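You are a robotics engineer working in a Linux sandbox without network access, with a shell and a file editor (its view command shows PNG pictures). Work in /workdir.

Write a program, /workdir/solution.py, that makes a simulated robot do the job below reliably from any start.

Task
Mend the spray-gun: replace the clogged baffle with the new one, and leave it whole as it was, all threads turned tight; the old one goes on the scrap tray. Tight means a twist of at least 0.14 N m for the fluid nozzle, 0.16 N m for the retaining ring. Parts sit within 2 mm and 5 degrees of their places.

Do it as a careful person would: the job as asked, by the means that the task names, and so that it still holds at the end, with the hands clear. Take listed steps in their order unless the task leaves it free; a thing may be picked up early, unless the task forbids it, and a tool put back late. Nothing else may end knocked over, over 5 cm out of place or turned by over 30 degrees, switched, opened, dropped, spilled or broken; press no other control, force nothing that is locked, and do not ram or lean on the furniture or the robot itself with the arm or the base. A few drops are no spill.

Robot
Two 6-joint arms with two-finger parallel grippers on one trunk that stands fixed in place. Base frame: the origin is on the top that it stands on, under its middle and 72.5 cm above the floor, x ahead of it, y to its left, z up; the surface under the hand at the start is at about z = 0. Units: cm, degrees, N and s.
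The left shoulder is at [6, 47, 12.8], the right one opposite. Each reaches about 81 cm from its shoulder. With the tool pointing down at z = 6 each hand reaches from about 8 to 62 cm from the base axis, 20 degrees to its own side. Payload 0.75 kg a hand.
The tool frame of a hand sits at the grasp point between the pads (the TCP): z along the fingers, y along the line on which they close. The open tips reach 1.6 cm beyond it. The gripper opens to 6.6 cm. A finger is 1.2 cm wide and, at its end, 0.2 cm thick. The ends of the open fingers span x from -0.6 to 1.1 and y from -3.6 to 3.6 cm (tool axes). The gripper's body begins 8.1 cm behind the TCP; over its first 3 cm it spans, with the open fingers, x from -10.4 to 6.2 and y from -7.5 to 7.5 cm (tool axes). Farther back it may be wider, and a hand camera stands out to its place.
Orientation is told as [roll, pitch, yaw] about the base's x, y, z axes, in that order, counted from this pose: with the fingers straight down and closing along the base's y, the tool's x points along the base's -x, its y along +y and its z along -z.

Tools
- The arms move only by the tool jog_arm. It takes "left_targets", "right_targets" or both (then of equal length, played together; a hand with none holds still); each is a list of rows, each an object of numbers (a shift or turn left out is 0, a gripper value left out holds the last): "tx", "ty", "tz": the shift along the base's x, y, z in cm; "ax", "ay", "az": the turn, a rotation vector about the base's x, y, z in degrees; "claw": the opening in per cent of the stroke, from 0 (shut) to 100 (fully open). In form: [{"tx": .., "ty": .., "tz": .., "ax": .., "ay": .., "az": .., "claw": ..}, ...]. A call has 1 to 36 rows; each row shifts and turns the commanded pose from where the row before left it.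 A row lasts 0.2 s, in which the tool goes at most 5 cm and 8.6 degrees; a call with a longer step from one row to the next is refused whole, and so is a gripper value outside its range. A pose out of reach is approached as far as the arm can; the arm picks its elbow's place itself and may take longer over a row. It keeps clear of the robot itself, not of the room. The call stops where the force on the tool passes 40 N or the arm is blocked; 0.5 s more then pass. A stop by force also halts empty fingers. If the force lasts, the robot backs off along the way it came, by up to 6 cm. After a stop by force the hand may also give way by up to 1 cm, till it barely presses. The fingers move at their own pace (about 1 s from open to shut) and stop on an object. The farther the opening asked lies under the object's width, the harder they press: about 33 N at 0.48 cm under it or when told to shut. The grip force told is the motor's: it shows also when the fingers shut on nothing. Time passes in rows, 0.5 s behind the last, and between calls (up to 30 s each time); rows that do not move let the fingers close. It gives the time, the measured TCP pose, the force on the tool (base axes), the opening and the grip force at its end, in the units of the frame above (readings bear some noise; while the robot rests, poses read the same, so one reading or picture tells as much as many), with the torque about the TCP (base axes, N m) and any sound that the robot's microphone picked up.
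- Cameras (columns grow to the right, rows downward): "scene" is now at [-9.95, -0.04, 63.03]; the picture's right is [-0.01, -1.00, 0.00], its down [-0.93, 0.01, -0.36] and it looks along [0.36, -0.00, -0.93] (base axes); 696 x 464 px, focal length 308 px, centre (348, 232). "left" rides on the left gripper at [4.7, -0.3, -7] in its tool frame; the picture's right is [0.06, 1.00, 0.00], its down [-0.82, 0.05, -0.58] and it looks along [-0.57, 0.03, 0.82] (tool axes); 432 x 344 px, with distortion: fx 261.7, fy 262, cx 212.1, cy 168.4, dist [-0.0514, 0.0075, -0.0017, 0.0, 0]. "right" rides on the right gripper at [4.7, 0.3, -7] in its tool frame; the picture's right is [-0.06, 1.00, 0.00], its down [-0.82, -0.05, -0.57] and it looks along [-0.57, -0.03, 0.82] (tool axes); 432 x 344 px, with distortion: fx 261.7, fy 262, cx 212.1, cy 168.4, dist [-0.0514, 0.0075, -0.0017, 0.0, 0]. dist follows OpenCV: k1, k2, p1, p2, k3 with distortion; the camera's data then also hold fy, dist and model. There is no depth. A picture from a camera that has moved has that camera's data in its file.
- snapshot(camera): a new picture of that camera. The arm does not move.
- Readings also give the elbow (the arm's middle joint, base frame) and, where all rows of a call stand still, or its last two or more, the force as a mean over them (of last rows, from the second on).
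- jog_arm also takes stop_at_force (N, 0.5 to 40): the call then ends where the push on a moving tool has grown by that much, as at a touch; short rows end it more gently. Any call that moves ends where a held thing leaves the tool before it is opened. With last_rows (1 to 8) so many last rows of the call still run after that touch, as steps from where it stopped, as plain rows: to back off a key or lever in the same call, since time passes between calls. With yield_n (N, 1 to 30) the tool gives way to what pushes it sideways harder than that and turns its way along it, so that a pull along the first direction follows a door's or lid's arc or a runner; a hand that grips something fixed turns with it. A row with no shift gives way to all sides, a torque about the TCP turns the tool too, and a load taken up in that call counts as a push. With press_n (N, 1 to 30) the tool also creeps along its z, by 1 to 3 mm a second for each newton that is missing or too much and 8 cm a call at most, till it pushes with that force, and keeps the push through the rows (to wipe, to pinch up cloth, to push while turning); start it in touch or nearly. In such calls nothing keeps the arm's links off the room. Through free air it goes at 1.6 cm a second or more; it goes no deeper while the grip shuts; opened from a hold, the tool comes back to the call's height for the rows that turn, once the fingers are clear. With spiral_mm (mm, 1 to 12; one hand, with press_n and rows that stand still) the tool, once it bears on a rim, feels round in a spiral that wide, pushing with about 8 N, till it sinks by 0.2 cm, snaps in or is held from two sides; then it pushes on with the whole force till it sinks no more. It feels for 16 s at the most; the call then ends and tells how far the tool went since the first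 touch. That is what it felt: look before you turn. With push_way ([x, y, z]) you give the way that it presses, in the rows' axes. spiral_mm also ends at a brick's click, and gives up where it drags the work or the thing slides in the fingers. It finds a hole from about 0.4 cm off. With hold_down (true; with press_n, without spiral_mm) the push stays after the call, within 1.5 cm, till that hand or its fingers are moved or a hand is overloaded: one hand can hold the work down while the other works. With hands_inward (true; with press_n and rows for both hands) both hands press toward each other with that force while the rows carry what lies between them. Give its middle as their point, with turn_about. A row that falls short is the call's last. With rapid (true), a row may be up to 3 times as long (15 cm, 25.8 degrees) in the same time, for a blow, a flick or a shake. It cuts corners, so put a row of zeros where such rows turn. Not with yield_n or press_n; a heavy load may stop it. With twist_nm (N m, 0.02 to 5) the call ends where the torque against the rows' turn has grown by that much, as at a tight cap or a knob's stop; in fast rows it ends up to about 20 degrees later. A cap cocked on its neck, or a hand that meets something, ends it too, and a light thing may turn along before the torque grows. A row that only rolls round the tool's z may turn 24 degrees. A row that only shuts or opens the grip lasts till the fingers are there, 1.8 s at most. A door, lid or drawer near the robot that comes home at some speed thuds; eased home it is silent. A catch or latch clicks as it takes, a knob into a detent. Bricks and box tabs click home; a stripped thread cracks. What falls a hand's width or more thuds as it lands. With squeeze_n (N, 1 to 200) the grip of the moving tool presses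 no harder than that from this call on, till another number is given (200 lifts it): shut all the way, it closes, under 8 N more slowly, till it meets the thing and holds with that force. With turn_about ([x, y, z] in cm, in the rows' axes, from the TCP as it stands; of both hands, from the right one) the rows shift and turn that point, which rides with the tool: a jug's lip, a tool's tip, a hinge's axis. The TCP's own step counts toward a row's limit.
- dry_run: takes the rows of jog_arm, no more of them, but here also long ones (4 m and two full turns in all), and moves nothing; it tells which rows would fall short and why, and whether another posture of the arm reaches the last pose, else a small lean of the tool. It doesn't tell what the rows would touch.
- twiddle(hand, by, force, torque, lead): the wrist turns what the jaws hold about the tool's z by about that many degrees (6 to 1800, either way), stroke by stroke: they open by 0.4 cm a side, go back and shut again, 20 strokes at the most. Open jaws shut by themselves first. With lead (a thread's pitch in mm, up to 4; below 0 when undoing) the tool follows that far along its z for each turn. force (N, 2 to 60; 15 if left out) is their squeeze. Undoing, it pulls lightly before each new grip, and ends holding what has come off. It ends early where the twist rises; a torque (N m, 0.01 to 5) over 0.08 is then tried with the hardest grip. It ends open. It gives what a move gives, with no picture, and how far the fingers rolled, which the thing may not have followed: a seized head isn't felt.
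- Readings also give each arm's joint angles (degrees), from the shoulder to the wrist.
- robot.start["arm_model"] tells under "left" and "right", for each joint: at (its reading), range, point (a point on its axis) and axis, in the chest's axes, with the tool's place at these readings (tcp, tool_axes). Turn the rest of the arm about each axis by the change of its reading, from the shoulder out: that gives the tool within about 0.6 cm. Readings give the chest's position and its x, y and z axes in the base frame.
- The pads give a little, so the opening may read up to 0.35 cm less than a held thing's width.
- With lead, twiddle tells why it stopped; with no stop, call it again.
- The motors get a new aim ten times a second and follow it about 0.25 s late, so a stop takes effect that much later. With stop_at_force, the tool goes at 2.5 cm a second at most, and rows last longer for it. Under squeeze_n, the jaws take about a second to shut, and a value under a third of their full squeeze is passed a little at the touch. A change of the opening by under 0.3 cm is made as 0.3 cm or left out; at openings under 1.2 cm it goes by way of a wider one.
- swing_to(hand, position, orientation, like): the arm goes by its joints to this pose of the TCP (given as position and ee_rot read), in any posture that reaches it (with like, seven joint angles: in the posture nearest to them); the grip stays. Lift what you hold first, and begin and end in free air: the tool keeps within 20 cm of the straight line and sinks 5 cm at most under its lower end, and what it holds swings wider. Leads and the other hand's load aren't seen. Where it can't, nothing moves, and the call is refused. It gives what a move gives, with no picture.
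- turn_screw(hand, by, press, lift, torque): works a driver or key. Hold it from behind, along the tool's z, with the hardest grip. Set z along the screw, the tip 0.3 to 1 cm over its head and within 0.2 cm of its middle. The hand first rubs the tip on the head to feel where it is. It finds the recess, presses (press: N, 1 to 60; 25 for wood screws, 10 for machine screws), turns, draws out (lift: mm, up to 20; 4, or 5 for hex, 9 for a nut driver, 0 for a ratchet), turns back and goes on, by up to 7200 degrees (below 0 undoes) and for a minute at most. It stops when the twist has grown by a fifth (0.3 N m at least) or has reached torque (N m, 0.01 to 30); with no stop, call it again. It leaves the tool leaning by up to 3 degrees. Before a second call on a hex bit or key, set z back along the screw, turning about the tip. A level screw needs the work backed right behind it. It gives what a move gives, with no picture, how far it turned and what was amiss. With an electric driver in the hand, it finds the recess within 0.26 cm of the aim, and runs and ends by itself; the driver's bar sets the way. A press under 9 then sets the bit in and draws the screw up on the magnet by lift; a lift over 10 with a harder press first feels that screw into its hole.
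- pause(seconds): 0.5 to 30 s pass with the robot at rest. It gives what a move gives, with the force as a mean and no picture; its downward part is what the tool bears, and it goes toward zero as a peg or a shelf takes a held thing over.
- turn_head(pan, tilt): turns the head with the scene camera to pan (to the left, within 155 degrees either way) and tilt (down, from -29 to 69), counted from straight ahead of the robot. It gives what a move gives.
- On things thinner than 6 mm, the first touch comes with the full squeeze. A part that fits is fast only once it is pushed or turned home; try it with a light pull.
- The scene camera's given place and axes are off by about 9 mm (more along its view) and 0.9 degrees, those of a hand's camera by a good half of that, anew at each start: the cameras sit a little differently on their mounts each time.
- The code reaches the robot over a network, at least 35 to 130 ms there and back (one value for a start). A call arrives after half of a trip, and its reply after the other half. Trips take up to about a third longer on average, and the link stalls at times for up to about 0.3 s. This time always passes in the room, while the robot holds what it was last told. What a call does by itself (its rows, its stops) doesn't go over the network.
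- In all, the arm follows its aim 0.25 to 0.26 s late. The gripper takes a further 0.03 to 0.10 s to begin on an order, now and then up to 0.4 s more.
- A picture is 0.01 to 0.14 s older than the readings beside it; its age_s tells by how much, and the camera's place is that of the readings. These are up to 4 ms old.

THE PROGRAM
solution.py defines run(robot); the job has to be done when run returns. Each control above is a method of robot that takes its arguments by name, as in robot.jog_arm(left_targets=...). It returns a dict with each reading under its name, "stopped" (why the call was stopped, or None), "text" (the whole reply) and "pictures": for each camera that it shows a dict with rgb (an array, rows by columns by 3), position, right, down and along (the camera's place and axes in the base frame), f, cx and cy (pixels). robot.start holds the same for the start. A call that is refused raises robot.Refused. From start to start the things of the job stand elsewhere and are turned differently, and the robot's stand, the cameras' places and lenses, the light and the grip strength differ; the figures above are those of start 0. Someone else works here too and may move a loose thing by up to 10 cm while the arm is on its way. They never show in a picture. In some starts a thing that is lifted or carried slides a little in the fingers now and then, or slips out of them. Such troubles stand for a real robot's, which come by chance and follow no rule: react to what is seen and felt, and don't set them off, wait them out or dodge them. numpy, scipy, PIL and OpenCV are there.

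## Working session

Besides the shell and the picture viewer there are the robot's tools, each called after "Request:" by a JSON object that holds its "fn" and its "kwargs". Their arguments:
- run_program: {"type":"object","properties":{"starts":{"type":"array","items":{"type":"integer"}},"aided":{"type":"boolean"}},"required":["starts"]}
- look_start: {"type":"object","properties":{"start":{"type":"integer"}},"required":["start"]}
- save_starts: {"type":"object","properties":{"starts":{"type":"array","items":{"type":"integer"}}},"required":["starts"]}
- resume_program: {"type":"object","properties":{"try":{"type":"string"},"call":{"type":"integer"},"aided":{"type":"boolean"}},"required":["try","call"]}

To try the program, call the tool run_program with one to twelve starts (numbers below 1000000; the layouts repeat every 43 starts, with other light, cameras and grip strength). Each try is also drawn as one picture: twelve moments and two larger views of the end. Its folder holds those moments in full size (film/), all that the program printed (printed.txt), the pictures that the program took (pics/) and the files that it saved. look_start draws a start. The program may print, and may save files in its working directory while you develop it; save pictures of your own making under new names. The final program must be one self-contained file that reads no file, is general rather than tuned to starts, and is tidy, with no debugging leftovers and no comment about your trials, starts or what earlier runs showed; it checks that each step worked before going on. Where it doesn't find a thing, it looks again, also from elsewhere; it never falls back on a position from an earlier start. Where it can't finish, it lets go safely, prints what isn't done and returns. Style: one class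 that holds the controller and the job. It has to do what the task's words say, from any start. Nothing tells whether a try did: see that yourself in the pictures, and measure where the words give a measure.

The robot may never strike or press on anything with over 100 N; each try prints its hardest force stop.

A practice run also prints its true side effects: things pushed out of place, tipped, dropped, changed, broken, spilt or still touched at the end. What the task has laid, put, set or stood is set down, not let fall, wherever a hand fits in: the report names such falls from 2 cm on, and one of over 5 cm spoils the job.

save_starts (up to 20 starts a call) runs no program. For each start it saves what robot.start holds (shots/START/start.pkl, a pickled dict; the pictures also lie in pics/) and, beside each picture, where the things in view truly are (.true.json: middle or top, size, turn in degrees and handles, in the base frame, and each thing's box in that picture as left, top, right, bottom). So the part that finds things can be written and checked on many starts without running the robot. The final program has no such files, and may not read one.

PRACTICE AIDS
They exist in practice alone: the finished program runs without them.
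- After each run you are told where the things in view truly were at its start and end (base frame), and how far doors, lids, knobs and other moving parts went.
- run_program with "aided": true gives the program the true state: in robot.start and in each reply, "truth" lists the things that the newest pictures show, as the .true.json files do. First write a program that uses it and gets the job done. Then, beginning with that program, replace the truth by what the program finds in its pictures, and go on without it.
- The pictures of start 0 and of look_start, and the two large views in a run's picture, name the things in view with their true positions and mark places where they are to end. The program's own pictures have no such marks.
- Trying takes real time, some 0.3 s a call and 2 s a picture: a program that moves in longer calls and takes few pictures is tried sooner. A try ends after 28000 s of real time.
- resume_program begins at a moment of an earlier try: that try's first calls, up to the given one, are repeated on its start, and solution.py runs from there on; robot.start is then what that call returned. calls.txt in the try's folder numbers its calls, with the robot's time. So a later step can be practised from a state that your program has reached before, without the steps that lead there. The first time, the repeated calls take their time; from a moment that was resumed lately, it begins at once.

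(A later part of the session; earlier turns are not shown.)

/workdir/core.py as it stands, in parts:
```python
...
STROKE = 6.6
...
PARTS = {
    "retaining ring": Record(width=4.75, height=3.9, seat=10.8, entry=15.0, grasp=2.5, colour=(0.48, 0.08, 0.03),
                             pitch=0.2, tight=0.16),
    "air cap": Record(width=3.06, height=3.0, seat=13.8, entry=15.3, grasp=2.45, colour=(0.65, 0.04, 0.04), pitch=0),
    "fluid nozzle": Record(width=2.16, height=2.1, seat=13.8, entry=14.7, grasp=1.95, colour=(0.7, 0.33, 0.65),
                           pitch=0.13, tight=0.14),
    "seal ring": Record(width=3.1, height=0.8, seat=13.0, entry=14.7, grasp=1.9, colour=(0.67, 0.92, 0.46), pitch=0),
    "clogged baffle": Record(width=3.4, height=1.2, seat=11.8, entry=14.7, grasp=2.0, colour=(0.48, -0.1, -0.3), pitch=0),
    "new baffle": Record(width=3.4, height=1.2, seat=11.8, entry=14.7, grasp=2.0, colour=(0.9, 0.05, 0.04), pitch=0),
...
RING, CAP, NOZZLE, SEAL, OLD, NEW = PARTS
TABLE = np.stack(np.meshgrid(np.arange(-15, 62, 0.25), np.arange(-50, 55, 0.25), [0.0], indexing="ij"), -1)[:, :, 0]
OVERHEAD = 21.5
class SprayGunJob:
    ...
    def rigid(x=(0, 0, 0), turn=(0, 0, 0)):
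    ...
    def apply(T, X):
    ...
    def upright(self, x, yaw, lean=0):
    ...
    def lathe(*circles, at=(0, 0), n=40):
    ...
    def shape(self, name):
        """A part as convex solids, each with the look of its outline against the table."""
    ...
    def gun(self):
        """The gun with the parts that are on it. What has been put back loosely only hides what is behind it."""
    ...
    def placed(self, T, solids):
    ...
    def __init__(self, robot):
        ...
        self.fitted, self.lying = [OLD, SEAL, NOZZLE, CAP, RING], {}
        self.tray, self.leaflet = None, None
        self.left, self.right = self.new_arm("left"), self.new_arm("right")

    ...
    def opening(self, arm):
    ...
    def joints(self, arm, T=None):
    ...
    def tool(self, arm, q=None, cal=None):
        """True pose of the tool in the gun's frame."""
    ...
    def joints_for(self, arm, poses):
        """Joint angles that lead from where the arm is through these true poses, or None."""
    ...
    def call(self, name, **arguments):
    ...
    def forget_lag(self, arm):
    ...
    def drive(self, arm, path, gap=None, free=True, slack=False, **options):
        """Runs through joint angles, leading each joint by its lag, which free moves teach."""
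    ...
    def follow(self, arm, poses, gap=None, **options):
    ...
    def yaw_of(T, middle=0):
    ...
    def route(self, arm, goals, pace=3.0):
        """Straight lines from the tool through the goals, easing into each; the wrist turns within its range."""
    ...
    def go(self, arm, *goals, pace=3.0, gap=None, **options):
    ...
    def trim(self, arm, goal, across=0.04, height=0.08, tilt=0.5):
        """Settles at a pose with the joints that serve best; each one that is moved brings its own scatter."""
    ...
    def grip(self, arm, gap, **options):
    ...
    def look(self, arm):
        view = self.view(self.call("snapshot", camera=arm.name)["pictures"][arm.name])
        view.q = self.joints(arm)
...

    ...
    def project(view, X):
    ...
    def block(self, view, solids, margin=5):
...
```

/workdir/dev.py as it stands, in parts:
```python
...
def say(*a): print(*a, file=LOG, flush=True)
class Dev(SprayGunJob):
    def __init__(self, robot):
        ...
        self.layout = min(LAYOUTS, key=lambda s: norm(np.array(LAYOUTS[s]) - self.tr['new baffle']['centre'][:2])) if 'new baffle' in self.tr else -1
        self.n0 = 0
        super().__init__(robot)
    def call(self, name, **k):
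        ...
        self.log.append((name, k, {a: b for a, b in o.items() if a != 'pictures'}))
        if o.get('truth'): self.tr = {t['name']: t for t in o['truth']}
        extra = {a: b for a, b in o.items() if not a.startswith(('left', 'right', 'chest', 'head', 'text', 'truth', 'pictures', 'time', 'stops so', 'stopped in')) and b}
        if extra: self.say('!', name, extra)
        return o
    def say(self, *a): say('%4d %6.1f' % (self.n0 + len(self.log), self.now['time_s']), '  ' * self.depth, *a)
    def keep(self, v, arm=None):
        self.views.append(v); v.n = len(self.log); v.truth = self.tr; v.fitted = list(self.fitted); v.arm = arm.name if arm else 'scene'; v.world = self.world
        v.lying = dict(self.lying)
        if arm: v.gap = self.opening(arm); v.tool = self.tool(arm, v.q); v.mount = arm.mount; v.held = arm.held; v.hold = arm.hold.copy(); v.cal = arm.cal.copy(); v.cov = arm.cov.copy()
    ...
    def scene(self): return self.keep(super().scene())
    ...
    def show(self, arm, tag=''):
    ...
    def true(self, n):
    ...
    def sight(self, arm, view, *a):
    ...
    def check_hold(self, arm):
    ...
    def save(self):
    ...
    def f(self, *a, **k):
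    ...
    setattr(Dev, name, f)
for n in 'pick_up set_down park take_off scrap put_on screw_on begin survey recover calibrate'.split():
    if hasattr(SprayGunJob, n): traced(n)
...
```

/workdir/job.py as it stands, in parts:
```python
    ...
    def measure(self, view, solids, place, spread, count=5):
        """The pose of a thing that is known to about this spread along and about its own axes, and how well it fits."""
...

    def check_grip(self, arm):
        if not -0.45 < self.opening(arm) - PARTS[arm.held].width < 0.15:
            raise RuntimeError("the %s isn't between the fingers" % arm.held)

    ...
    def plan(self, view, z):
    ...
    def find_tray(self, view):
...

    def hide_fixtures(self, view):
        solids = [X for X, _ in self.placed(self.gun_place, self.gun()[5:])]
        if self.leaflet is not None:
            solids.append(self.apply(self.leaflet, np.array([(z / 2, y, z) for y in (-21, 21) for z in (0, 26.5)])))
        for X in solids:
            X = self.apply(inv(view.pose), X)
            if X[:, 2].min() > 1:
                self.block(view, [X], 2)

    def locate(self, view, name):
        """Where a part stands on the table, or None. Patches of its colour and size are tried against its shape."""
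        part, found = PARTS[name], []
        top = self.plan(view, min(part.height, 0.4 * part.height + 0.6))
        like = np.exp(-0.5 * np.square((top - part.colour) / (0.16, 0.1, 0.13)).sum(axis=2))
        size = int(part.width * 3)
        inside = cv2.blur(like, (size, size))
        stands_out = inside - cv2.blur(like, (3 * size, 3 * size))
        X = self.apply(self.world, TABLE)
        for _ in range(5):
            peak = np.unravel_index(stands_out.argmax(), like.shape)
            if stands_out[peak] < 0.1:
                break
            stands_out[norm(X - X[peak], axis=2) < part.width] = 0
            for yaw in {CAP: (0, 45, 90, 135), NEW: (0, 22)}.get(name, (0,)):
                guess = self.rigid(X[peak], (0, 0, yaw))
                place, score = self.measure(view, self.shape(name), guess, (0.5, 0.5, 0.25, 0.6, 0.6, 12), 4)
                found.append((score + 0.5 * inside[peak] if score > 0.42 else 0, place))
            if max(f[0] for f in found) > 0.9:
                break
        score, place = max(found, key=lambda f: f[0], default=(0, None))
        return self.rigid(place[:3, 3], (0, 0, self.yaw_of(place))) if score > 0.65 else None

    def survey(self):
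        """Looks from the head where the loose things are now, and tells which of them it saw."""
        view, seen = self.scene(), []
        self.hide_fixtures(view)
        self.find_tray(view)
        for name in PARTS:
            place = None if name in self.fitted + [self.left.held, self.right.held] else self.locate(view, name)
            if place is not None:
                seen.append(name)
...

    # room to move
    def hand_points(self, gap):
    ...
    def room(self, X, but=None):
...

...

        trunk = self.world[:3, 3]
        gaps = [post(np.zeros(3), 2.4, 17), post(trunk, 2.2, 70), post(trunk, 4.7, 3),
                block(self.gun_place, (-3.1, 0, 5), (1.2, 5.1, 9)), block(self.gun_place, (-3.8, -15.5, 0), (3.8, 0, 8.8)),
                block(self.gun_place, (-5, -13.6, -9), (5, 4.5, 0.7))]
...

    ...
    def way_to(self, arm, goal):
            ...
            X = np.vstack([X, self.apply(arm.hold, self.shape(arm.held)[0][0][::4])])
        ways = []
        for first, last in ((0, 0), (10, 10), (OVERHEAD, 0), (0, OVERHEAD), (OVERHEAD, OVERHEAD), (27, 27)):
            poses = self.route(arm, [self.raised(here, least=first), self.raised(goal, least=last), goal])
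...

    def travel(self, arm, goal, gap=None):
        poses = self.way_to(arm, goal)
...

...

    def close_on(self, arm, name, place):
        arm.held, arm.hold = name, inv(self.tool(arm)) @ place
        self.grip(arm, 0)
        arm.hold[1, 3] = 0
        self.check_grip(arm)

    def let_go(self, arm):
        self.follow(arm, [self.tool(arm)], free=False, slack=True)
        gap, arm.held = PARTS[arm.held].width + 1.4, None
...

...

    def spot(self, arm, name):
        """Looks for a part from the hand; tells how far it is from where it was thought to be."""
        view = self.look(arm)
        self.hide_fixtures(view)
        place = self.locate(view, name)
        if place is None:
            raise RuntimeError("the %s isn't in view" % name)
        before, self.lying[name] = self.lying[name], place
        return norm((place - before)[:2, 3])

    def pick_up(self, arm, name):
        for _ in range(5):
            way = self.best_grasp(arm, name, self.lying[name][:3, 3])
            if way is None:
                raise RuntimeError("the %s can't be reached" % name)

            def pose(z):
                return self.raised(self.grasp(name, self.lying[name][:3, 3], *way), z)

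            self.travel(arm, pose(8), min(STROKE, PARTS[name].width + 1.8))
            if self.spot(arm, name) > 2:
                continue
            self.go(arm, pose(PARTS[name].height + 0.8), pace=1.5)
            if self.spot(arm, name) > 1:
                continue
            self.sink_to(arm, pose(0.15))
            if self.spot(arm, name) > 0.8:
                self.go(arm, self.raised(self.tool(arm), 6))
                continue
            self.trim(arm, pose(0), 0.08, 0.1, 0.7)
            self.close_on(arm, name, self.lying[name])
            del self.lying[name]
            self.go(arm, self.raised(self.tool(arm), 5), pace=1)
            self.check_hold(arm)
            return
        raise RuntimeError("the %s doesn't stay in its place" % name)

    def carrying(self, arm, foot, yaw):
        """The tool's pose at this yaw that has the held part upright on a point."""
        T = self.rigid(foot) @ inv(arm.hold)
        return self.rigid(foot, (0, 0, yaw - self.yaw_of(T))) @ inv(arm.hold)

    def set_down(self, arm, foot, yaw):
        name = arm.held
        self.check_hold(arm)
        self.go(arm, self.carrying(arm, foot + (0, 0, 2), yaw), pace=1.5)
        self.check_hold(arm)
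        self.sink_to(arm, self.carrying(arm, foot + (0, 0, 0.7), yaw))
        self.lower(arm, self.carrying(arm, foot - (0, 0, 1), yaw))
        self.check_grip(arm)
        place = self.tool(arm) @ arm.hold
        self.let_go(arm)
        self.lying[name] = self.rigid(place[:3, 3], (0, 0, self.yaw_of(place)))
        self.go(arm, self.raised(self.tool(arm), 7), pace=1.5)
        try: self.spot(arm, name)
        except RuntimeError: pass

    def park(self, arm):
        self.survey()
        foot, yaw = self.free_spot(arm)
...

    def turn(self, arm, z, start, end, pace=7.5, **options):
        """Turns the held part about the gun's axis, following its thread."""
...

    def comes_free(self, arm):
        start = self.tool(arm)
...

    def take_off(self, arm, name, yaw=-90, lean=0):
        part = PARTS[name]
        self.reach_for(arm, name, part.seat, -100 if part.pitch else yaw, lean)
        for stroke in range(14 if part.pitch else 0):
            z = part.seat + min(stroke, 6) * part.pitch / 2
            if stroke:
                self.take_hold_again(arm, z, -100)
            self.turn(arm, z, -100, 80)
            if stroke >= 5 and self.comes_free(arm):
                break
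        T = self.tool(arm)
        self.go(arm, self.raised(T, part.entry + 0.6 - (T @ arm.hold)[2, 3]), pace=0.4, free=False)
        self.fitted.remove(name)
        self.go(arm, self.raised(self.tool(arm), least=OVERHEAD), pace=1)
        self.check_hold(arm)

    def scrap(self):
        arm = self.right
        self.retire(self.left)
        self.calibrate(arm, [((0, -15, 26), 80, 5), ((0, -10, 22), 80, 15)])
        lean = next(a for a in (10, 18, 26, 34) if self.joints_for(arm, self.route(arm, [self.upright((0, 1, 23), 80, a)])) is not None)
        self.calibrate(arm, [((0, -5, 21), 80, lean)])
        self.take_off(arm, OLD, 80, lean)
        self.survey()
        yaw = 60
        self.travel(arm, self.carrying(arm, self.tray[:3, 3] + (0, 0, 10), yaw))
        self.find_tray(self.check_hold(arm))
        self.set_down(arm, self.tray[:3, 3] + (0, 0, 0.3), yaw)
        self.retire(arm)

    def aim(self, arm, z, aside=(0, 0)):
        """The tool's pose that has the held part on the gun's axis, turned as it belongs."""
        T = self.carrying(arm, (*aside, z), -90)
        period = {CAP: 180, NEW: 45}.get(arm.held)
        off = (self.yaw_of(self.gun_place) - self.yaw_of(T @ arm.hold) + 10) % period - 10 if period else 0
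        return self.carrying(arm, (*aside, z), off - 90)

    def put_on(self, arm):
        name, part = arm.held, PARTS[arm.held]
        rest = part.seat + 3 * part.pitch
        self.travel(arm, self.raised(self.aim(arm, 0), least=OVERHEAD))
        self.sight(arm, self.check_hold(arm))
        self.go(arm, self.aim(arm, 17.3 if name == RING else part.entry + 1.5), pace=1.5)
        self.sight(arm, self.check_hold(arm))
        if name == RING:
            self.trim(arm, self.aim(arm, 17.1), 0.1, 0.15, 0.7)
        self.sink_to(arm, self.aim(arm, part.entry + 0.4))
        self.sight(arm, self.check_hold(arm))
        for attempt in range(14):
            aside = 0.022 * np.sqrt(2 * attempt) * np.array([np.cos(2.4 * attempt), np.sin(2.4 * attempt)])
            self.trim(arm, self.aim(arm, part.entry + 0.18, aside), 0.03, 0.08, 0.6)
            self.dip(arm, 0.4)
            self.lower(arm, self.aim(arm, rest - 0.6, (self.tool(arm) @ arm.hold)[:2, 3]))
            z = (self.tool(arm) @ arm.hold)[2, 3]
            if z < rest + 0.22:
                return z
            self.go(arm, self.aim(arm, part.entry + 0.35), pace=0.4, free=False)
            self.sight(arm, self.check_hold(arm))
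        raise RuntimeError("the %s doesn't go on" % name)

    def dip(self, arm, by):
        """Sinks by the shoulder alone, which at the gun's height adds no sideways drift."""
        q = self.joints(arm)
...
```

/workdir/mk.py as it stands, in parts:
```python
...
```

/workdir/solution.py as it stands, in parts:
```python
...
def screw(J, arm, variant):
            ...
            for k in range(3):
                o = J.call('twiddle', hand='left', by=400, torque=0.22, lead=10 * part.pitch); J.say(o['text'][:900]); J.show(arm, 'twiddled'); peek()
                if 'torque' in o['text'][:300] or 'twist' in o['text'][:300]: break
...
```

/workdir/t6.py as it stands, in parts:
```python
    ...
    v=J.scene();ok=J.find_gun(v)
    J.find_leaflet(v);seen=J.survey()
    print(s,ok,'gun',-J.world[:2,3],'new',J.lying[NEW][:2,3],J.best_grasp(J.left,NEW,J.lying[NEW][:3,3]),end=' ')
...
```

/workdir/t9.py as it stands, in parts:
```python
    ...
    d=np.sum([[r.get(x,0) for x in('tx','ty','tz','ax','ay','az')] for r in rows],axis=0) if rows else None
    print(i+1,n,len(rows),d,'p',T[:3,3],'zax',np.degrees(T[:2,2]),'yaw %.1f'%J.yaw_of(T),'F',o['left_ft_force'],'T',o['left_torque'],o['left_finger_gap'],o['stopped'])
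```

```bash
cd /workdir; python3 - <<'E'
s=open('job.py').read()
def rep(a,b,n=1):
    global s
    assert s.count(a)>=1,a
    s=s.replace(a,b)
def between(a,b,new):
    global s
    i=s.index(a); j=s.index(b,i); s=s[:i]+new+s[j:]

between("    def hide_fixtures","    # room to move",'''    def hide_fixtures(self, view):
        solids = [X for X, _ in self.placed(self.gun_place, self.gun()[5:])]
        solids += [self.apply(self.world, self.lathe((4.8, 0), (4.8, 4), (3, 10), n=12))]
        if self.leaflet is not None:
            solids.append(self.apply(self.leaflet, np.array([(z / 2, y, z) for y in (-21, 21) for z in (0, 26.5)])))
        for X in solids:
            X = self.apply(inv(view.pose), X)
            if X[:, 2].min() > 1:
                self.block(view, [X], 2)

    def shows(self, view, name, place):
        """Whether nothing hides a part at this place from a camera."""
        X = self.apply(inv(view.pose) @ place, self.shape(name)[0][0])
        at = np.round(self.project(view, X)).astype(int)
        return np.all((at > 0) & (at < view.size)) and not view.blocked[at[:, 1], at[:, 0]].any()

    def locate(self, view, name):
        """Where a part stands on the table, or None. Its last place and patches of its colour are tried against its shape."""
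        part, X, found = PARTS[name], self.apply(self.world, TABLE), []
        top = self.plan(view, min(part.height, 0.4 * part.height + 0.6))
        like = np.exp(-0.5 * np.square((top - part.colour) / (0.16, 0.1, 0.13)).sum(axis=2))
        for other in self.lying.keys() - {name}:
            like[norm((X - self.lying[other][:3, 3])[..., :2], axis=2) < PARTS[other].width / 2 + 0.3] = 0
        size = int(part.width * 3)
        inside = cv2.blur(like, (size, size))
        stands_out = inside - cv2.blur(like, (3 * size, 3 * size))

        def judge(guess, credit=0.0):
            place, score = self.measure(view, self.shape(name), guess, (0.5, 0.5, 0.25, 0.6, 0.6, 10), 4)
            colour = inside.flat[norm((X - place[:3, 3])[..., :2], axis=2).argmin()]
            found.append((score + 0.5 * colour + credit if score > 0.42 - credit else 0, place))

        if name in self.lying:
            judge(self.lying[name], 0.1)
        for _ in range(5):
            peak = np.unravel_index(stands_out.argmax(), like.shape)
            if stands_out[peak] < 0.1 or max([f[0] for f in found], default=0) > 0.9:
                break
            stands_out[norm(X - X[peak], axis=2) < part.width] = 0
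            for yaw in {CAP: (0, 45, 90, 135), NEW: (0, 22)}.get(name, (0,)):
                judge(self.rigid(X[peak], (0, 0, yaw)))
        score, place = max(found, key=lambda f: f[0], default=(0, None))
        return self.rigid(place[:3, 3], (0, 0, self.yaw_of(place))) if score > 0.65 else None

    def missing(self):
        return [name for name in PARTS if name not in [*self.fitted, *self.lying, self.left.held, self.right.held]]

    def survey(self):
        """Looks from the head where the loose things are now."""
        view = self.scene()
        self.hide_fixtures(view)
        self.find_tray(view)
        for name in [name for name, place in self.lying.items() if self.shows(view, name, place)] + self.missing():
            place = self.locate(view, name)
            if place is not None and (name not in self.lying or norm((place - self.lying[name])[:2, 3]) > 1.5):
                place[2, 3] = 0
                self.lying[name] = place

    def search(self, name):
        """Looks for a part from the head with the arms out of the way, then from the hands."""
        for arm in (self.left, self.right):
            self.retire(arm)
        self.survey()
        for arm in (self.left, self.right):
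            for x, y, yaw in ((18, 30, -90), (18, 16, -90), (30, 24, -135), (20, 20, 0), (22, 22, -180), (16, 12, 60)):
                poses = None if name in self.lying else self.way_to(arm, self.world @ self.upright((x, y * arm.hand, 27), yaw * arm.hand))
                if poses:
                    self.follow(arm, poses)
                    self.spot(arm, name)
            self.retire(arm)
        if name not in self.lying:
            raise RuntimeError("the %s wasn't found" % name)

''')
rep("""        gaps = [post(np.zeros(3), 2.4, 17), post(trunk, 2.2, 70), post(trunk, 4.7, 3),
""","""        mast = norm((X + np.maximum(0, X[..., 2:] - 10) * (0.33, 0, 0) - trunk)[..., :2], axis=-1) - 2.2
        gaps = [mast, post(trunk, 3, 10), post(trunk, 4.7, 4), post(np.zeros(3), 2.4, 17),
""")
between("        ways = []\n","    def travel",'''        ways, aside = [], [self.world @ self.upright((24, 26 * arm.hand, 27), -70 * arm.hand)]
        for first, via, last in ((0, [], 0), (10, [], 10), (OVERHEAD, [], 0), (0, [], OVERHEAD), (OVERHEAD, [], OVERHEAD),
                                 (27, [], 27), (OVERHEAD, aside, OVERHEAD)):
            poses = self.route(arm, [self.raised(here, least=first), *via, self.raised(goal, least=last), goal])
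            room = self.room(np.array([self.apply(T, X) for T in [here] + poses]))
            if self.joints_for(arm, poses) is not None:
                ways.append((min(0, room.min() + 0.3 - min(3, room[0], room[-1])), -len(ways), room.min(), poses))
                if ways[-1][0] == 0:
                    break
        short, _, room, poses = max(ways, default=(-9, 0, 0, None))
        return poses if short > -0.6 or room > 1 else None

''')
between("    def close_on","    def let_go",'''    def close_on(self, arm, name, place):
        arm.held, arm.hold = name, inv(self.tool(arm)) @ place
        self.follow(arm, [self.tool(arm)], free=False, slack=True)
        self.grip(arm, 0)
        arm.hold[1, 3] = 0
        self.check_grip(arm)

''')
between("    def spot(","    def carrying",'''    def spot(self, arm, name):
        """Looks for a part from the hand; tells how far it is from where it was thought to be, or None."""
        view = self.look(arm)
        self.hide_fixtures(view)
        place = self.locate(view, name)
        if place is None:
            return None
        before, self.lying[name] = self.lying.get(name, place), place
        return norm((place - before)[:2, 3])

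    def pick_up(self, arm, name):
        if name not in self.lying:
            self.search(name)
        way = self.best_grasp(arm, name, self.lying[name][:3, 3])
        if way is None:
            raise RuntimeError("the %s can't be reached" % name)

        def pose(z):
            return self.raised(self.grasp(name, self.lying[name][:3, 3], *way), z)

        def stays(within):
            shift = self.spot(arm, name)
            if shift is None:
                del self.lying[name]
            return shift is not None and shift < within

        self.travel(arm, pose(8), min(STROKE, PARTS[name].width + 1.8))
        if not stays(2):
            return
        self.go(arm, pose(PARTS[name].height + 0.8), pace=1.5)
        if not stays(1):
            return
        self.sink_to(arm, pose(0.55))
        if not stays(0.8):
            return
        self.trim(arm, pose(0.4), 0.08, 0.12, 0.7)
        self.lower(arm, pose(0))
        self.close_on(arm, name, self.lying.pop(name))
        self.go(arm, self.raised(self.tool(arm), 5), pace=1)
        self.check_hold(arm)

''')
between("    def set_down","    def park",'''    def set_down(self, arm, foot, yaw):
        name = arm.held
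        self.check_hold(arm)
        self.go(arm, self.carrying(arm, foot + (0, 0, 2.5), yaw), pace=1.5, stop_at_force=18)
        self.check_hold(arm)
        self.sink_to(arm, self.carrying(arm, foot + (0, 0, 0.9), yaw))
        landed = self.lower(arm, self.carrying(arm, foot - (0, 0, 1.5), yaw))
        self.check_grip(arm)
        place = self.tool(arm) @ arm.hold
        if not landed or place[2, 3] > foot[2] + 0.75:
            raise RuntimeError("the %s doesn't stand where it should" % name)
        self.let_go(arm)
        self.lying[name] = self.rigid(place[:3, 3], (0, 0, self.yaw_of(place)))
        self.go(arm, self.raised(self.tool(arm), 7), pace=1.5)
        self.spot(arm, name)

''')
between("    def turn(","    def comes_free",'''    def turn(self, arm, start, end, press=0.0, pace=7.5, **options):
        """Turns the held part about its axis, following its thread; press is how far it is led below that."""
        foot, pitch = (self.tool(arm) @ arm.hold)[:3, 3] - (0, 0, press), PARTS[arm.held].pitch
        yaws = np.linspace(start, end, int(np.ceil(abs(end - start) / pace)) + 1)
        poses = [self.upright(foot + (0, 0, (y - start) / 360 * pitch), y) @ self.rigid(-arm.hold[:3, 3]) for y in yaws]
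        stopped = self.follow(arm, poses, free=False, slack=not press, **options)
        self.check_grip(arm)
        return stopped

''')
between("    def take_off","    def aim(",'''    def take_off(self, arm, name, yaw=-90, lean=0):
        part = PARTS[name]
        self.reach_for(arm, name, part.seat + self.undone * part.pitch, -100 if part.pitch else yaw, lean)
        while part.pitch:
            self.turn(arm, -100, 80)
            self.undone += 0.5
            if self.undone >= 2.5 and self.comes_free(arm):
                break
            if self.undone > 7:
                raise RuntimeError("the %s doesn't come off" % name)
            self.take_hold_again(arm, part.seat + min(self.undone, 3) * part.pitch, -100)
        T = self.tool(arm)
        self.go(arm, self.raised(T, part.entry + 0.6 - (T @ arm.hold)[2, 3]), pace=0.4, free=False)
        self.fitted.remove(name)
        self.undone = 0
        self.go(arm, self.raised(self.tool(arm), least=OVERHEAD), pace=1)
        self.check_hold(arm)

    def take_off_baffle(self, arm):
        self.retire(self.left)
        self.calibrate(arm, [((0, -15, 26), 80, 5), ((0, -10, 22), 80, 15)])
        leans = [a for a in (10, 18, 26, 34) if self.joints_for(arm, self.route(arm, [self.upright((0, 1, 23), 80, a)])) is not None]
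        if not leans:
            raise RuntimeError("the gun is out of reach")
        self.calibrate(arm, [((0, -5, 21), 80, leans[0])])
        self.take_off(arm, OLD, 80, leans[0])

    def scrap(self, arm):
        self.survey()
        before = self.tray
        self.travel(arm, self.carrying(arm, before[:3, 3] + (0, 0, 10), 60))
        if not self.find_tray(self.check_hold(arm)):
            self.retire(arm)
        elif norm((self.tray - before)[:2, 3]) < 2.5:
            self.set_down(arm, self.tray[:3, 3] + (0, 0, 0.4), 60)
            self.retire(arm)

''')
between("    def put_on","    def dip",'''    def put_on(self, arm):
        name, part = arm.held, PARTS[arm.held]
        rest = part.seat + 3 * part.pitch
        self.travel(arm, self.raised(self.aim(arm, 0), least=OVERHEAD))
        self.sight(arm, self.check_hold(arm))
        self.go(arm, self.aim(arm, 17.3 if name == RING else part.entry + 1.5), pace=1.5)
        self.sight(arm, self.check_hold(arm))
        if name == RING:
            self.trim(arm, self.aim(arm, 17.1), 0.1, 0.15, 0.7)
        self.sink_to(arm, self.aim(arm, part.entry + 0.4))
        self.sight(arm, self.check_hold(arm))
        for attempt in range(14):
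            aside = 0.022 * np.sqrt(2 * attempt) * np.array([np.cos(2.4 * attempt), np.sin(2.4 * attempt)])
            self.trim(arm, self.aim(arm, part.entry + 0.18, aside), 0.03, 0.08, 0.6)
            self.dip(arm, 0.4)
            self.lower(arm, self.aim(arm, rest - 0.6, (self.tool(arm) @ arm.hold)[:2, 3]))
            z = (self.tool(arm) @ arm.hold)[2, 3]
            if z < rest + 0.25:
                self.fitted.append(name)
                return z
            self.go(arm, self.aim(arm, part.entry + 0.35), pace=0.4, free=False)
            self.sight(arm, self.check_hold(arm))
        raise RuntimeError("the %s doesn't go on" % name)

''')
s+='''
    def clear(self, arm):
        """Lifts the hand out from among things; what is on the gun is let go first."""
        if arm.held and not self.holds(arm):
            arm.held = None
        if arm.held in self.fitted:
            self.let_go(arm)
        T = self.tool(arm)
        height = OVERHEAD if norm(T[:2, 3]) < 4 else 10
        if T[2, 3] < height - 1.5:
            self.go(arm, self.raised(T, least=height), pace=1)

    def next_step(self):
        """Does what the state of the work calls for; tells whether there was anything to do."""
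        left, right = self.left, self.right
        if right.held:
            self.scrap(right)
        elif OLD in self.fitted and left.held:
            self.park(left)
        elif self.fitted == [OLD]:
            self.take_off_baffle(right)
        elif OLD in self.fitted:
            self.take_off(left, self.fitted[-1])
        elif left.held:
            z = self.put_on(left)
            if PARTS[left.held].pitch:
                self.screw_down(left, z)
        elif len(self.fitted) < 5:
            self.survey()
            self.pick_up(left, (NEW, SEAL, NOZZLE, CAP, RING)[len(self.fitted)])
        else:
            return False
        return True
'''
rep("""        if not -0.45 < self.opening(arm) - PARTS[arm.held].width < 0.15:
""","""        if not self.holds(arm):
""")
rep("    def check_grip(","""    def holds(self, arm):
        return -0.45 < self.opening(arm) - PARTS[arm.held].width < 0.15

    def check_grip(""")
open('job.py','w').write(s)
s=open('core.py').read()
rep("self.tray, self.leaflet = None, None","self.tray, self.leaflet, self.undone = None, None, 0")
rep("entry=14.7, grasp=1.95,","entry=14.7, grasp=2.0,")
open('core.py','w').write(s)
s=open('dev.py').read()
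rep("""        if o.get('truth'): self.tr = {t['name']: t for t in o['truth']}
""","""        if o.get('truth'):
            self.tr = {t['name']: t for t in o['truth']}
            for n, t in self.tr.items():
                b = self.last.get(n)
                if b and n not in (self.left.held, self.right.held) and n not in self.handled and norm(np.subtract(b['centre'], t['centre'])) > .6: self.say('!! MOVED', n, b['centre'], t['centre'], t['tilt'])
                self.last[n] = t; self.handled.discard(n)
        self.handled |= {self.left.held, self.right.held}
""")
rep("self.n0 = 0\n","self.n0 = 0; self.last = dict(self.tr); self.handled = set()\n")
rep("'pick_up set_down park take_off scrap put_on screw_on begin survey recover calibrate'","'pick_up set_down park take_off take_off_baffle scrap put_on screw_down begin survey search calibrate'")
open('dev.py','w').write(s)
E
cat > x1.py <<'E'
def screw(J, arm, z0):
    name, part = arm.held, PARTS[arm.held]; J.say('> screw', name, J.variant)
    turned = 0; variant = J.variant; z = z0
    def twist(): return J.now['left_torque'][2]
    def peek(): J.call('snapshot', camera='left'); J.say('     ', name, J.true(name), '| cap', J.true(CAP))
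    for stroke in range(12):
        z = np.clip(z, part.seat, part.seat + 3.5 * part.pitch)
        J.take_hold_again(arm, z, 80); J.check_hold(arm)
        if variant == 'twiddle' and turned > 800:
            J.let_go(arm); J.go(arm, J.upright((0.05, 0, z + part.grasp), 0)); J.trim(arm, J.upright((0.05, 0, z + part.grasp), 0), .06, .1, .6)
            for k in range(3):
                o = J.call('twiddle', hand='left', by=400, torque=0.22, lead=10 * part.pitch); J.say(o['text'][:700].replace('\n', ' | ')); J.show(arm, 'twiddled'); peek()
                if 'torque' in o['text'][:300] or 'twist' in o['text'][:300]: break
            J.forget_lag(arm); J.grip(arm, part.width + 1.4); break
        press = {'slow': .25, 'fast': .5}.get(variant, .35) if turned < 500 else 0.1
        stopped = J.turn(arm, 80, -100, press, 7.5 if turned < 800 or variant == 'fast' else 3, twist_nm=0.1)
        yaw = J.yaw_of(J.tool(arm)); turned += 80 - yaw; z = (J.tool(arm) @ arm.hold)[2, 3]; J.say('turned', turned, 'z', z); peek()
        if stopped:
            goal = {'over': 2, 'mid': .5}.get(variant, .3)
            q = J.joints(arm)
            for k in range(40):
                if twist() > goal: break
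                q[5] -= 1; J.drive(arm, [q.copy()], free=False, slack=True); J.show(arm, 'step %d' % k)
                if k % 4 == 3: peek()
            peek()
            if twist() > .2: break
    if arm.held: J.let_go(arm)
    peek()
Dev.screw_down = screw

def run(robot):
    J = Dev(robot); A = J.left
    J.variant = ['slow', 'fast', 'twiddle', 'mid', 'over'][J.layout % 5]
    say('layout', J.layout, J.variant, J.g)
    try:
        J.begin(); errors = 0
        for _ in range(60):
            try:
                n = len(J.fitted)
                if not J.next_step(): break
                if len(J.fitted) > n: J.say('placed', J.fitted[-1], J.true(J.fitted[-1]))
            except RuntimeError as e:
                J.depth = 0; J.say('!! ERROR', e); say(traceback.format_exc()); errors += 1; print('error', len(J.log), e)
                if errors > 3: raise
            for arm in (J.left, J.right): J.clear(arm)
        J.sight(A, J.look(A)); J.retire(A)
        print('done')
    except Exception as e:
        say(traceback.format_exc()); print('failed', len(J.log), e)
    finally: J.save()
E
python3 mk.py x1.py; python3 -c "import solution"; sed -i 's/J.find_leaflet(v);seen=J.survey()/J.find_leaflet(v);J.survey()/' t6.py; python3 t6.py
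```

```text
0 True gun [11.96  8.2 ] new [-5.02 16.8 ] (-120, 0) [ 8 14] -90 [-14   9] -90 [-20  15] -90 [-20   4] -135 (-120, 0)(-120, 0)(-90, 0)(-90, 0)(-90, 0) 2s
1 True gun [11.64  4.46] new [ 9.42 -8.52] (-165, 15) [-10  12] -90 [10 12] -90 [ 2 16] -45 [10 20] -90 (-165, 15)(-90, 0)(-60, 0)(-90, 0)(-90, 0) 2s
2 True gun [12.01  9.32] new [-8.85 19.28] (-90, 0) [-14   8] -90 [ 8 14] -90 [-22   0] -90 [-22  15] -90 (-90, 0)(-90, 0)(-105, 0)(-90, 0)(-90, 0) 2s
3 True gun [12.64 10.07] new [ 5.87 10.3 ] (-75, 15) [-14   7] -90 [14  0] -90 [-10  15] -90 [12 19] -90 (-75, 15)(-90, 0)(-90, 0)(-90, 0)(-90, 0) 2s
4 True gun [20.86  7.59] new [-6.89 10.7 ] (-195, 0) [12  7] -90 [14 -1] -90 [ 8 15] -90 [-18   9] -90 (-195, 0)(-90, 0)(-90, 0)(-90, 0)(-90, 0) 3s
5 True gun [11.75  9.23] new [13.42  6.88] (-75, 0) [-14   8] -90 [14 -4] -90 [ 8 16] -90 [-20   2] -135 (-75, 0)(-120, 0)(-90, 0)(-90, 0)(-90, 0) 2s
6 True gun [25.61  4.18] new [-0.53 15.67] (-135, 0) [-14   7] -90 [-12  15] -90 [ 8 23] -90 [-12  -1] -90 (-135, 0)(-210, 0)(-90, 0)(-90, 0)(-90, 0) 3s
7 True gun [12.19  8.79] new [ 3.26 23.08] (-90, 0) [-14   8] -90 [ 8 13] -90 [-22   1] -90 [-10  16] -90 (-90, 0)(-90, 0)(-105, 0)(-90, 0)(-90, 0) 3s
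8 True gun [12.81  9.29] new [-9.07  3.69] (-180, -15) [-16  12] -90 [-22   4] -90 [ 0 16] -45 [12 -4] -135 (-180, -15)(-135, 0)(-135, 0)(-105, 0)(-90, 0) 2s
9 True gun [12.93  8.86] new [16.45 16.71] (-90, 0) [12  7] -90 [16 -1] -90 [-14   8] -90 [-10  15] -90 (-90, 0)(-90, 0)(-90, 0)(-90, 0)(-90, 0) 3s
10 True gun [21.86 10.41] new [-12.15   4.98] (-165, 0) [12  7] -90 [14 -1] -90 [ 8 15] -90 [ 0 16] -45 (-165, 0)(-135, 0)(-90, 0)(-90, 0)(-90, 0) 3s
11 True gun [23.22  8.47] new [-10.48   3.36] (-165, -15) [12  7] -90 [ 8 15] -90 [ 0 19] -90 [-10  14] -90 (-165, -15)(-90, 0)(-90, 0)(-90, 0)(-90, 0) 3s
12 True gun [27.06  8.56] new [ 3.05 14.5 ] (-60, 0) [12  7] -90 [-10  12] -90 [-16   0] -90 [14 15] -90 (-60, 0)(-90, 0)(-90, 0)(-90, 0)(-90, 0) 3s
13 True gun [22.45  4.03] new [ 1.14 12.97] (45, 0) [-10  12] -90 [-14   5] -90 [10 20] -90 [ 2 24] -90 (45, 0)(-90, 0)(-90, 0)(-90, 0)(-90, 0) 3s
14 True gun [22.03  3.86] new [-10.51  22.73] (-90, 0) [12  7] -90 [-10  12] -90 [ 8 15] -90 [ 0 19] -90 (-90, 0)(-90, 0)(-90, 0)(-90, 0)(-90, 0) 3s
15 True gun [18.05  5.39] new [ 4.09 23.49] (-90, 0) [-10  12] -90 [-18   9] -135 [ 8 13] -90 [-2 16] -135 (-90, 0)(-135, 0)(-75, 0)(-135, 0)(-90, 0) 3s
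16 True gun [11.36  3.89] new [ 2.49 19.27] (-90, 0) [12  7] -90 [-10  13] -90 [-20  13] -90 [12 15] -90 (-90, 0)(-90, 0)(-90, 0)(-90, 0)(-90, 0) 3s
17 True gun [20.82  3.49] new [ 0.37 23.01] (-90, 0) [12  7] -90 [-10  12] -90 [ 8 15] -90 [16 18] -90 (-90, 0)(-90, 0)(-90, 0)(-90, 0)(-90, 0) 3s
18 True gun [26.55  4.16] new [6.44 9.36] (-165, 15) [-14   7] -90 [-10  15] -90 [ 0 19] -90 [-14  -2] -90 (-165, 15)(-90, 0)(-90, 0)(-90, 0)(-90, 0) 3s
19 True gun [11.58  8.94] new [-0.11 13.04] (-90, 15) [-14   8] -90 [-12  16] -90 [-20   2] -135 [-20  13] -45 (-90, 15)(-60, 0)(-120, 0)(-90, 0)(-90, 0) 3s
```

Request:
{"fn": "run_program", "kwargs": {"starts": [0,1,2,3,4,5,6,7,8,12,13,19], "aided": true}}

```text
start 0: the program ran to its end; ended at 447 s after 296 calls; force stops 0; side effects: none; picture: runs/015_start0/film.png
truly, at the start (base frame, cm): new baffle middle [7.1, 25.7, 0.6], turned 157.0 degrees; air cap middle [12.0, 9.0, 15.3], turned -90.0 degrees; retaining ring middle [12.0, 9.0, 12.7], turned -90.0 degrees; scrap tray middle [20.8, -19.5, 1.4], turned -122.0 degrees; leaflet middle [38.8, 17.1, 13.3], turned -84.0 degrees
truly, at the end (base frame, cm): new baffle middle [12.0, 9.0, 12.4], turned -173.0 degrees; seal ring middle [-8.0, 13.2, 0.4], turned -135.0 degrees; air cap middle [-2.0, 18.2, 1.5], turned -90.0 degrees; fluid nozzle middle [-8.0, 24.2, 1.1], turned 113.0 degrees; retaining ring middle [20.1, 22.9, 1.9], turned 103.0 degrees; clogged baffle middle [20.6, -19.3, 1.0], turned -109.0 degrees; scrap tray middle [20.8, -19.5, 1.4], turned -122.0 degrees; leaflet middle [38.8, 17.1, 13.3], turned -84.0 degrees
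error 293 there is no clear way
error 294 there is no clear way
error 295 there is no clear way
error 296 there is no clear way
failed 296 there is no clear way

start 1: the program ran to its end; ended at 430 s after 273 calls; force stops 0; side effects: gun distributor is still touched; picture: runs/015_start1/film.png
truly, at the start (base frame, cm): new baffle middle [21.4, -4.4, 0.6], turned -42.0 degrees; air cap middle [12.0, 4.0, 15.3], turned -90.0 degrees; retaining ring middle [12.0, 4.0, 12.7], turned -90.0 degrees; scrap tray middle [4.2, -21.0, 1.4], turned -138.0 degrees; leaflet middle [40.6, -0.7, 13.3], turned -85.0 degrees
truly, at the end (base frame, cm): new baffle middle [21.4, -4.3, 8.5], turned -42.0 degrees; seal ring middle [22.1, 24.0, 0.4], turned -99.0 degrees; air cap middle [22.2, 16.0, 1.5], turned -90.0 degrees; fluid nozzle middle [14.1, 20.2, 1.1], turned 158.0 degrees; retaining ring middle [2.2, 16.2, 1.9], turned 103.0 degrees; clogged baffle middle [4.2, -21.1, 1.0], turned -108.0 degrees; scrap tray middle [4.2, -21.0, 1.4], turned -138.0 degrees; leaflet middle [40.6, -0.7, 13.3], turned -85.0 degrees
error 273 there is no clear way
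error 273 there is no clear way
error 273 there is no clear way
error 273 there is no clear way
failed 273 there is no clear way

start 2: the program ran to its end; ended at 289 s after 166 calls; force stops 0; side effects: gun nozzle is still touched; picture: runs/015_start2/film.png
truly, at the start (base frame, cm): new baffle middle [3.4, 28.2, 0.6], turned -171.0 degrees; air cap middle [12.0, 9.0, 15.3], turned -90.0 degrees; retaining ring middle [12.0, 9.0, 12.7], turned -90.0 degrees; scrap tray middle [4.9, -14.2, 1.4], turned 151.0 degrees; leaflet middle [34.1, 2.0, 13.3], turned -103.0 degrees
truly, at the end (base frame, cm): new baffle middle [3.4, 28.2, 0.6], turned -171.0 degrees; seal ring middle [12.0, 9.0, 13.4], turned -90.0 degrees; air cap middle [20.0, 23.1, 1.5], turned -90.0 degrees; fluid nozzle middle [11.9, 8.9, 20.8], turned -80.0 degrees; retaining ring middle [-1.9, 17.1, 1.9], turned 104.0 degrees; clogged baffle middle [12.0, 9.0, 12.4], turned -90.0 degrees; scrap tray middle [4.9, -14.2, 1.4], turned 151.0 degrees; leaflet middle [34.1, 2.0, 13.3], turned -103.0 degrees
error 163 there is no clear way
error 164 there is no clear way
error 165 there is no clear way
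error 166 there is no clear way
failed 166 there is no clear way

start 3: the program ran to its end; ended at 1045 s after 914 calls; force stops 0; side effects: gun ring is still touched; picture: runs/015_start3/film.png
truly, at the start (base frame, cm): new baffle middle [18.0, 19.1, 0.6], turned -115.0 degrees; air cap middle [12.0, 9.0, 15.3], turned -90.0 degrees; fluid nozzle middle [12.0, 9.0, 14.8], turned -90.0 degrees; retaining ring middle [12.0, 9.0, 12.7], turned -90.0 degrees; scrap tray middle [13.4, -15.5, 1.4], turned -32.0 degrees; leaflet middle [43.2, 5.2, 13.3], turned -83.0 degrees
truly, at the end (base frame, cm): air cap middle [12.0, 9.0, 15.3], turned -91.0 degrees; fluid nozzle middle [12.0, 9.0, 14.8], turned 105.0 degrees; retaining ring middle [12.0, 9.0, 12.7], turned 93.0 degrees; clogged baffle middle [13.1, -15.5, 1.0], turned -108.0 degrees; scrap tray middle [13.4, -15.5, 1.4], turned -32.0 degrees; leaflet middle [43.2, 5.2, 13.3], turned -83.0 degrees
error 913 the retaining ring isn't between the fingers
failed 914 the arm was stopped: stopped in row 4 (left hand): the held thing left the tool; the commanded pose is now the measured one

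start 4: the program ran to its end; ended at 710 s after 526 calls; force stops 0; side effects: gun air cap is still touched; picture: runs/015_start4/film.png
truly, at the start (base frame, cm): new baffle middle [15.2, 19.6, 0.6], turned 141.0 degrees; air cap middle [22.0, 9.0, 15.3], turned -90.0 degrees; retaining ring middle [22.0, 9.0, 12.7], turned -90.0 degrees; scrap tray middle [23.4, -20.7, 1.4], turned -59.0 degrees; leaflet middle [51.1, -2.6, 13.3], turned -102.0 degrees
truly, at the end (base frame, cm): new baffle middle [22.0, 9.0, 12.4], turned -94.0 degrees; seal ring middle [22.0, 9.0, 13.4], turned -108.0 degrees; air cap middle [26.0, 45.8, 29.5], turned 0.0 degrees; fluid nozzle middle [22.0, 9.0, 14.9], turned 116.0 degrees; retaining ring middle [34.0, 16.0, 1.9], turned 104.0 degrees; clogged baffle middle [23.2, -20.7, 1.0], turned -107.0 degrees; scrap tray middle [23.4, -20.7, 1.4], turned -59.0 degrees
error 517 the air cap isn't between the fingers
error 524 the air cap can't be reached
error 525 the air cap can't be reached
error 526 the air cap can't be reached
failed 526 the air cap can't be reached

start 5: the program ran to its end; ended at 320 s after 192 calls; force stops 0; side effects: gun seal is still touched; picture: runs/015_start5/film.png
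truly, at the start (base frame, cm): new baffle middle [25.4, 15.9, 0.6], turned -89.0 degrees; air cap middle [12.0, 9.0, 15.3], turned -90.0 degrees; retaining ring middle [12.0, 9.0, 12.7], turned -90.0 degrees; scrap tray middle [9.7, -19.0, 1.4], turned 95.0 degrees; leaflet middle [43.5, 10.2, 13.3], turned -76.0 degrees
truly, at the end (base frame, cm): new baffle middle [25.4, 15.9, 0.6], turned -89.0 degrees; seal ring middle [12.0, 9.1, 20.1], turned -90.0 degrees; air cap middle [26.1, 5.3, 1.5], turned -89.0 degrees; fluid nozzle middle [20.1, 25.1, 1.1], turned 112.0 degrees; retaining ring middle [-2.1, 16.9, 1.9], turned 102.0 degrees; clogged baffle middle [12.0, 9.0, 12.4], turned -90.0 degrees; scrap tray middle [9.7, -19.0, 1.4], turned 95.0 degrees; leaflet middle [43.5, 10.2, 13.3], turned -76.0 degrees
error 189 there is no clear way
error 190 there is no clear way
error 191 there is no clear way
error 192 there is no clear way
failed 192 there is no clear way

start 6: the program ran to its end; ended at 1472 s after 1521 calls; force stops 0; side effects: none; picture: runs/015_start6/film.png
truly, at the start (base frame, cm): new baffle middle [26.8, 19.7, 0.6], turned 67.0 degrees; air cap middle [27.0, 4.0, 15.3], turned -90.0 degrees; fluid nozzle middle [27.0, 4.0, 14.8], turned -90.0 degrees; retaining ring middle [27.0, 4.0, 12.7], turned -90.0 degrees; scrap tray middle [14.2, -15.5, 1.4], turned 65.0 degrees; leaflet middle [48.7, -8.3, 13.3], turned -83.0 degrees
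truly, at the end (base frame, cm): air cap middle [27.0, 4.0, 15.3], turned -101.0 degrees; fluid nozzle middle [27.0, 4.0, 14.8], turned 104.0 degrees; retaining ring middle [27.0, 4.0, 12.7], turned 73.0 degrees; clogged baffle middle [14.5, -14.9, 1.0], turned -110.0 degrees; scrap tray middle [14.2, -15.5, 1.4], turned 65.0 degrees
done

start 7: the program ran to its end; ended at 283 s after 165 calls; force stops 0; side effects: gun nozzle is still touched; picture: runs/015_start7/film.png
truly, at the start (base frame, cm): new baffle middle [15.5, 31.8, 0.6], turned 57.0 degrees; air cap middle [12.0, 9.0, 15.3], turned -90.0 degrees; fluid nozzle middle [12.0, 9.0, 14.8], turned -90.0 degrees; retaining ring middle [12.0, 9.0, 12.7], turned -90.0 degrees; scrap tray middle [7.0, -25.6, 1.4], turned 58.0 degrees; leaflet middle [35.6, 8.9, 13.3], turned -91.0 degrees
truly, at the end (base frame, cm): new baffle middle [15.5, 31.8, 0.6], turned 57.0 degrees; seal ring middle [12.0, 9.0, 13.4], turned -90.0 degrees; air cap middle [20.2, 22.1, 1.5], turned -90.0 degrees; fluid nozzle middle [12.0, 8.8, 20.7], turned -79.0 degrees; retaining ring middle [-1.9, 17.2, 1.9], turned 104.0 degrees; clogged baffle middle [12.0, 9.0, 12.4], turned -90.0 degrees; scrap tray middle [7.0, -25.6, 1.4], turned 58.0 degrees; leaflet middle [35.6, 8.9, 13.3], turned -91.0 degrees
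error 162 there is no clear way
error 163 there is no clear way
error 164 there is no clear way
error 165 there is no clear way
failed 165 there is no clear way

start 8: the program ran to its end; ended at 193 s after 107 calls; force stops 0; side effects: none; picture: runs/015_start8/film.png
truly, at the start (base frame, cm): new baffle middle [3.1, 12.7, 0.6], turned 98.0 degrees; air cap middle [12.0, 9.0, 15.3], turned -90.0 degrees; retaining ring middle [12.0, 9.0, 12.7], turned -90.0 degrees; scrap tray middle [15.3, -22.5, 1.4], turned 34.0 degrees; leaflet middle [33.9, 17.1, 13.3], turned -69.0 degrees
truly, at the end (base frame, cm): new baffle middle [3.1, 12.7, 0.6], turned 98.0 degrees; seal ring middle [12.0, 9.0, 13.4], turned -90.0 degrees; air cap middle [-10.2, 13.0, 1.5], turned -90.0 degrees; fluid nozzle middle [12.0, 9.0, 14.8], turned -90.0 degrees; retaining ring middle [-3.7, 21.2, 1.9], turned 105.0 degrees; clogged baffle middle [12.0, 9.0, 12.4], turned -90.0 degrees; scrap tray middle [15.3, -22.5, 1.4], turned 34.0 degrees; leaflet middle [33.9, 17.1, 13.3], turned -69.0 degrees
error 107 there is no clear way
error 107 there is no clear way
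error 107 there is no clear way
error 107 there is no clear way
failed 107 there is no clear way

start 12: the program ran to its end; ended at 1824 s after 1729 calls; force stops 0; side effects: gun ring is still touched; picture: runs/015_start12/film.png
truly, at the start (base frame, cm): new baffle middle [30.0, 23.5, 0.6], turned 52.0 degrees; air cap middle [27.0, 9.0, 15.3], turned -90.0 degrees; fluid nozzle middle [27.0, 9.0, 14.8], turned -90.0 degrees; retaining ring middle [27.0, 9.0, 12.7], turned -90.0 degrees; scrap tray middle [32.1, -15.6, 1.4], turned -40.0 degrees; leaflet middle [62.0, 15.2, 13.3], turned -93.0 degrees
truly, at the end (base frame, cm): new baffle middle [27.0, 9.0, 12.4], turned 44.0 degrees; air cap middle [27.0, 8.9, 15.3], turned -76.0 degrees; retaining ring middle [26.9, 8.8, 17.3], turned 104.0 degrees; clogged baffle middle [32.0, -15.6, 1.0], turned -109.0 degrees; scrap tray middle [32.1, -15.6, 1.4], turned -40.0 degrees; leaflet middle [62.0, 15.2, 13.3], turned -93.0 degrees
error 894 the retaining ring doesn't go on
error 1166 the retaining ring doesn't go on
error 1442 the retaining ring doesn't go on
error 1729 the retaining ring doesn't go on
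failed 1729 the retaining ring doesn't go on

start 13: the program ran to its end; ended at 1458 s after 1458 calls; force stops 0; side effects: none; picture: runs/015_start13/film.png
truly, at the start (base frame, cm): new baffle middle [23.1, 16.9, 0.6], turned 180.0 degrees; air cap middle [22.0, 4.0, 15.3], turned -90.0 degrees; retaining ring middle [22.0, 4.0, 12.7], turned -90.0 degrees; scrap tray middle [10.9, -20.6, 1.4], turned 144.0 degrees; leaflet middle [45.2, -3.0, 13.3], turned -95.0 degrees
truly, at the end (base frame, cm): air cap middle [22.0, 4.1, 15.3], turned -92.0 degrees; fluid nozzle middle [22.0, 4.0, 14.8], turned 119.0 degrees; retaining ring middle [22.0, 4.0, 12.8], turned 140.0 degrees; clogged baffle middle [11.5, -19.7, 1.0], turned -109.0 degrees; scrap tray middle [10.9, -20.6, 1.4], turned 144.0 degrees
error 736 the fluid nozzle isn't between the fingers
done

start 19: the program ran to its end; ended at 290 s after 174 calls; force stops 0; side effects: gun nozzle is still touched; picture: runs/015_start19/film.png
truly, at the start (base frame, cm): new baffle middle [12.0, 22.0, 0.6], turned -32.0 degrees; air cap middle [12.0, 9.0, 15.3], turned -90.0 degrees; retaining ring middle [12.0, 9.0, 12.7], turned -90.0 degrees; scrap tray middle [8.8, -23.6, 1.4], turned 160.0 degrees; leaflet middle [33.2, 7.2, 13.3], turned -78.0 degrees
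truly, at the end (base frame, cm): new baffle middle [12.0, 22.0, 0.6], turned -32.0 degrees; seal ring middle [12.0, 9.0, 13.4], turned -90.0 degrees; air cap middle [0.1, 25.1, 1.5], turned -90.0 degrees; fluid nozzle middle [12.0, 8.9, 20.5], turned -78.0 degrees; retaining ring middle [-2.0, 17.0, 1.9], turned 105.0 degrees; clogged baffle middle [12.0, 9.0, 12.4], turned -90.0 degrees; scrap tray middle [8.8, -23.6, 1.4], turned 160.0 degrees; leaflet middle [33.2, 7.2, 13.3], turned -78.0 degrees
error 171 there is no clear way
error 172 there is no clear way
error 173 there is no clear way
error 174 there is no clear way
failed 174 there is no clear way
```

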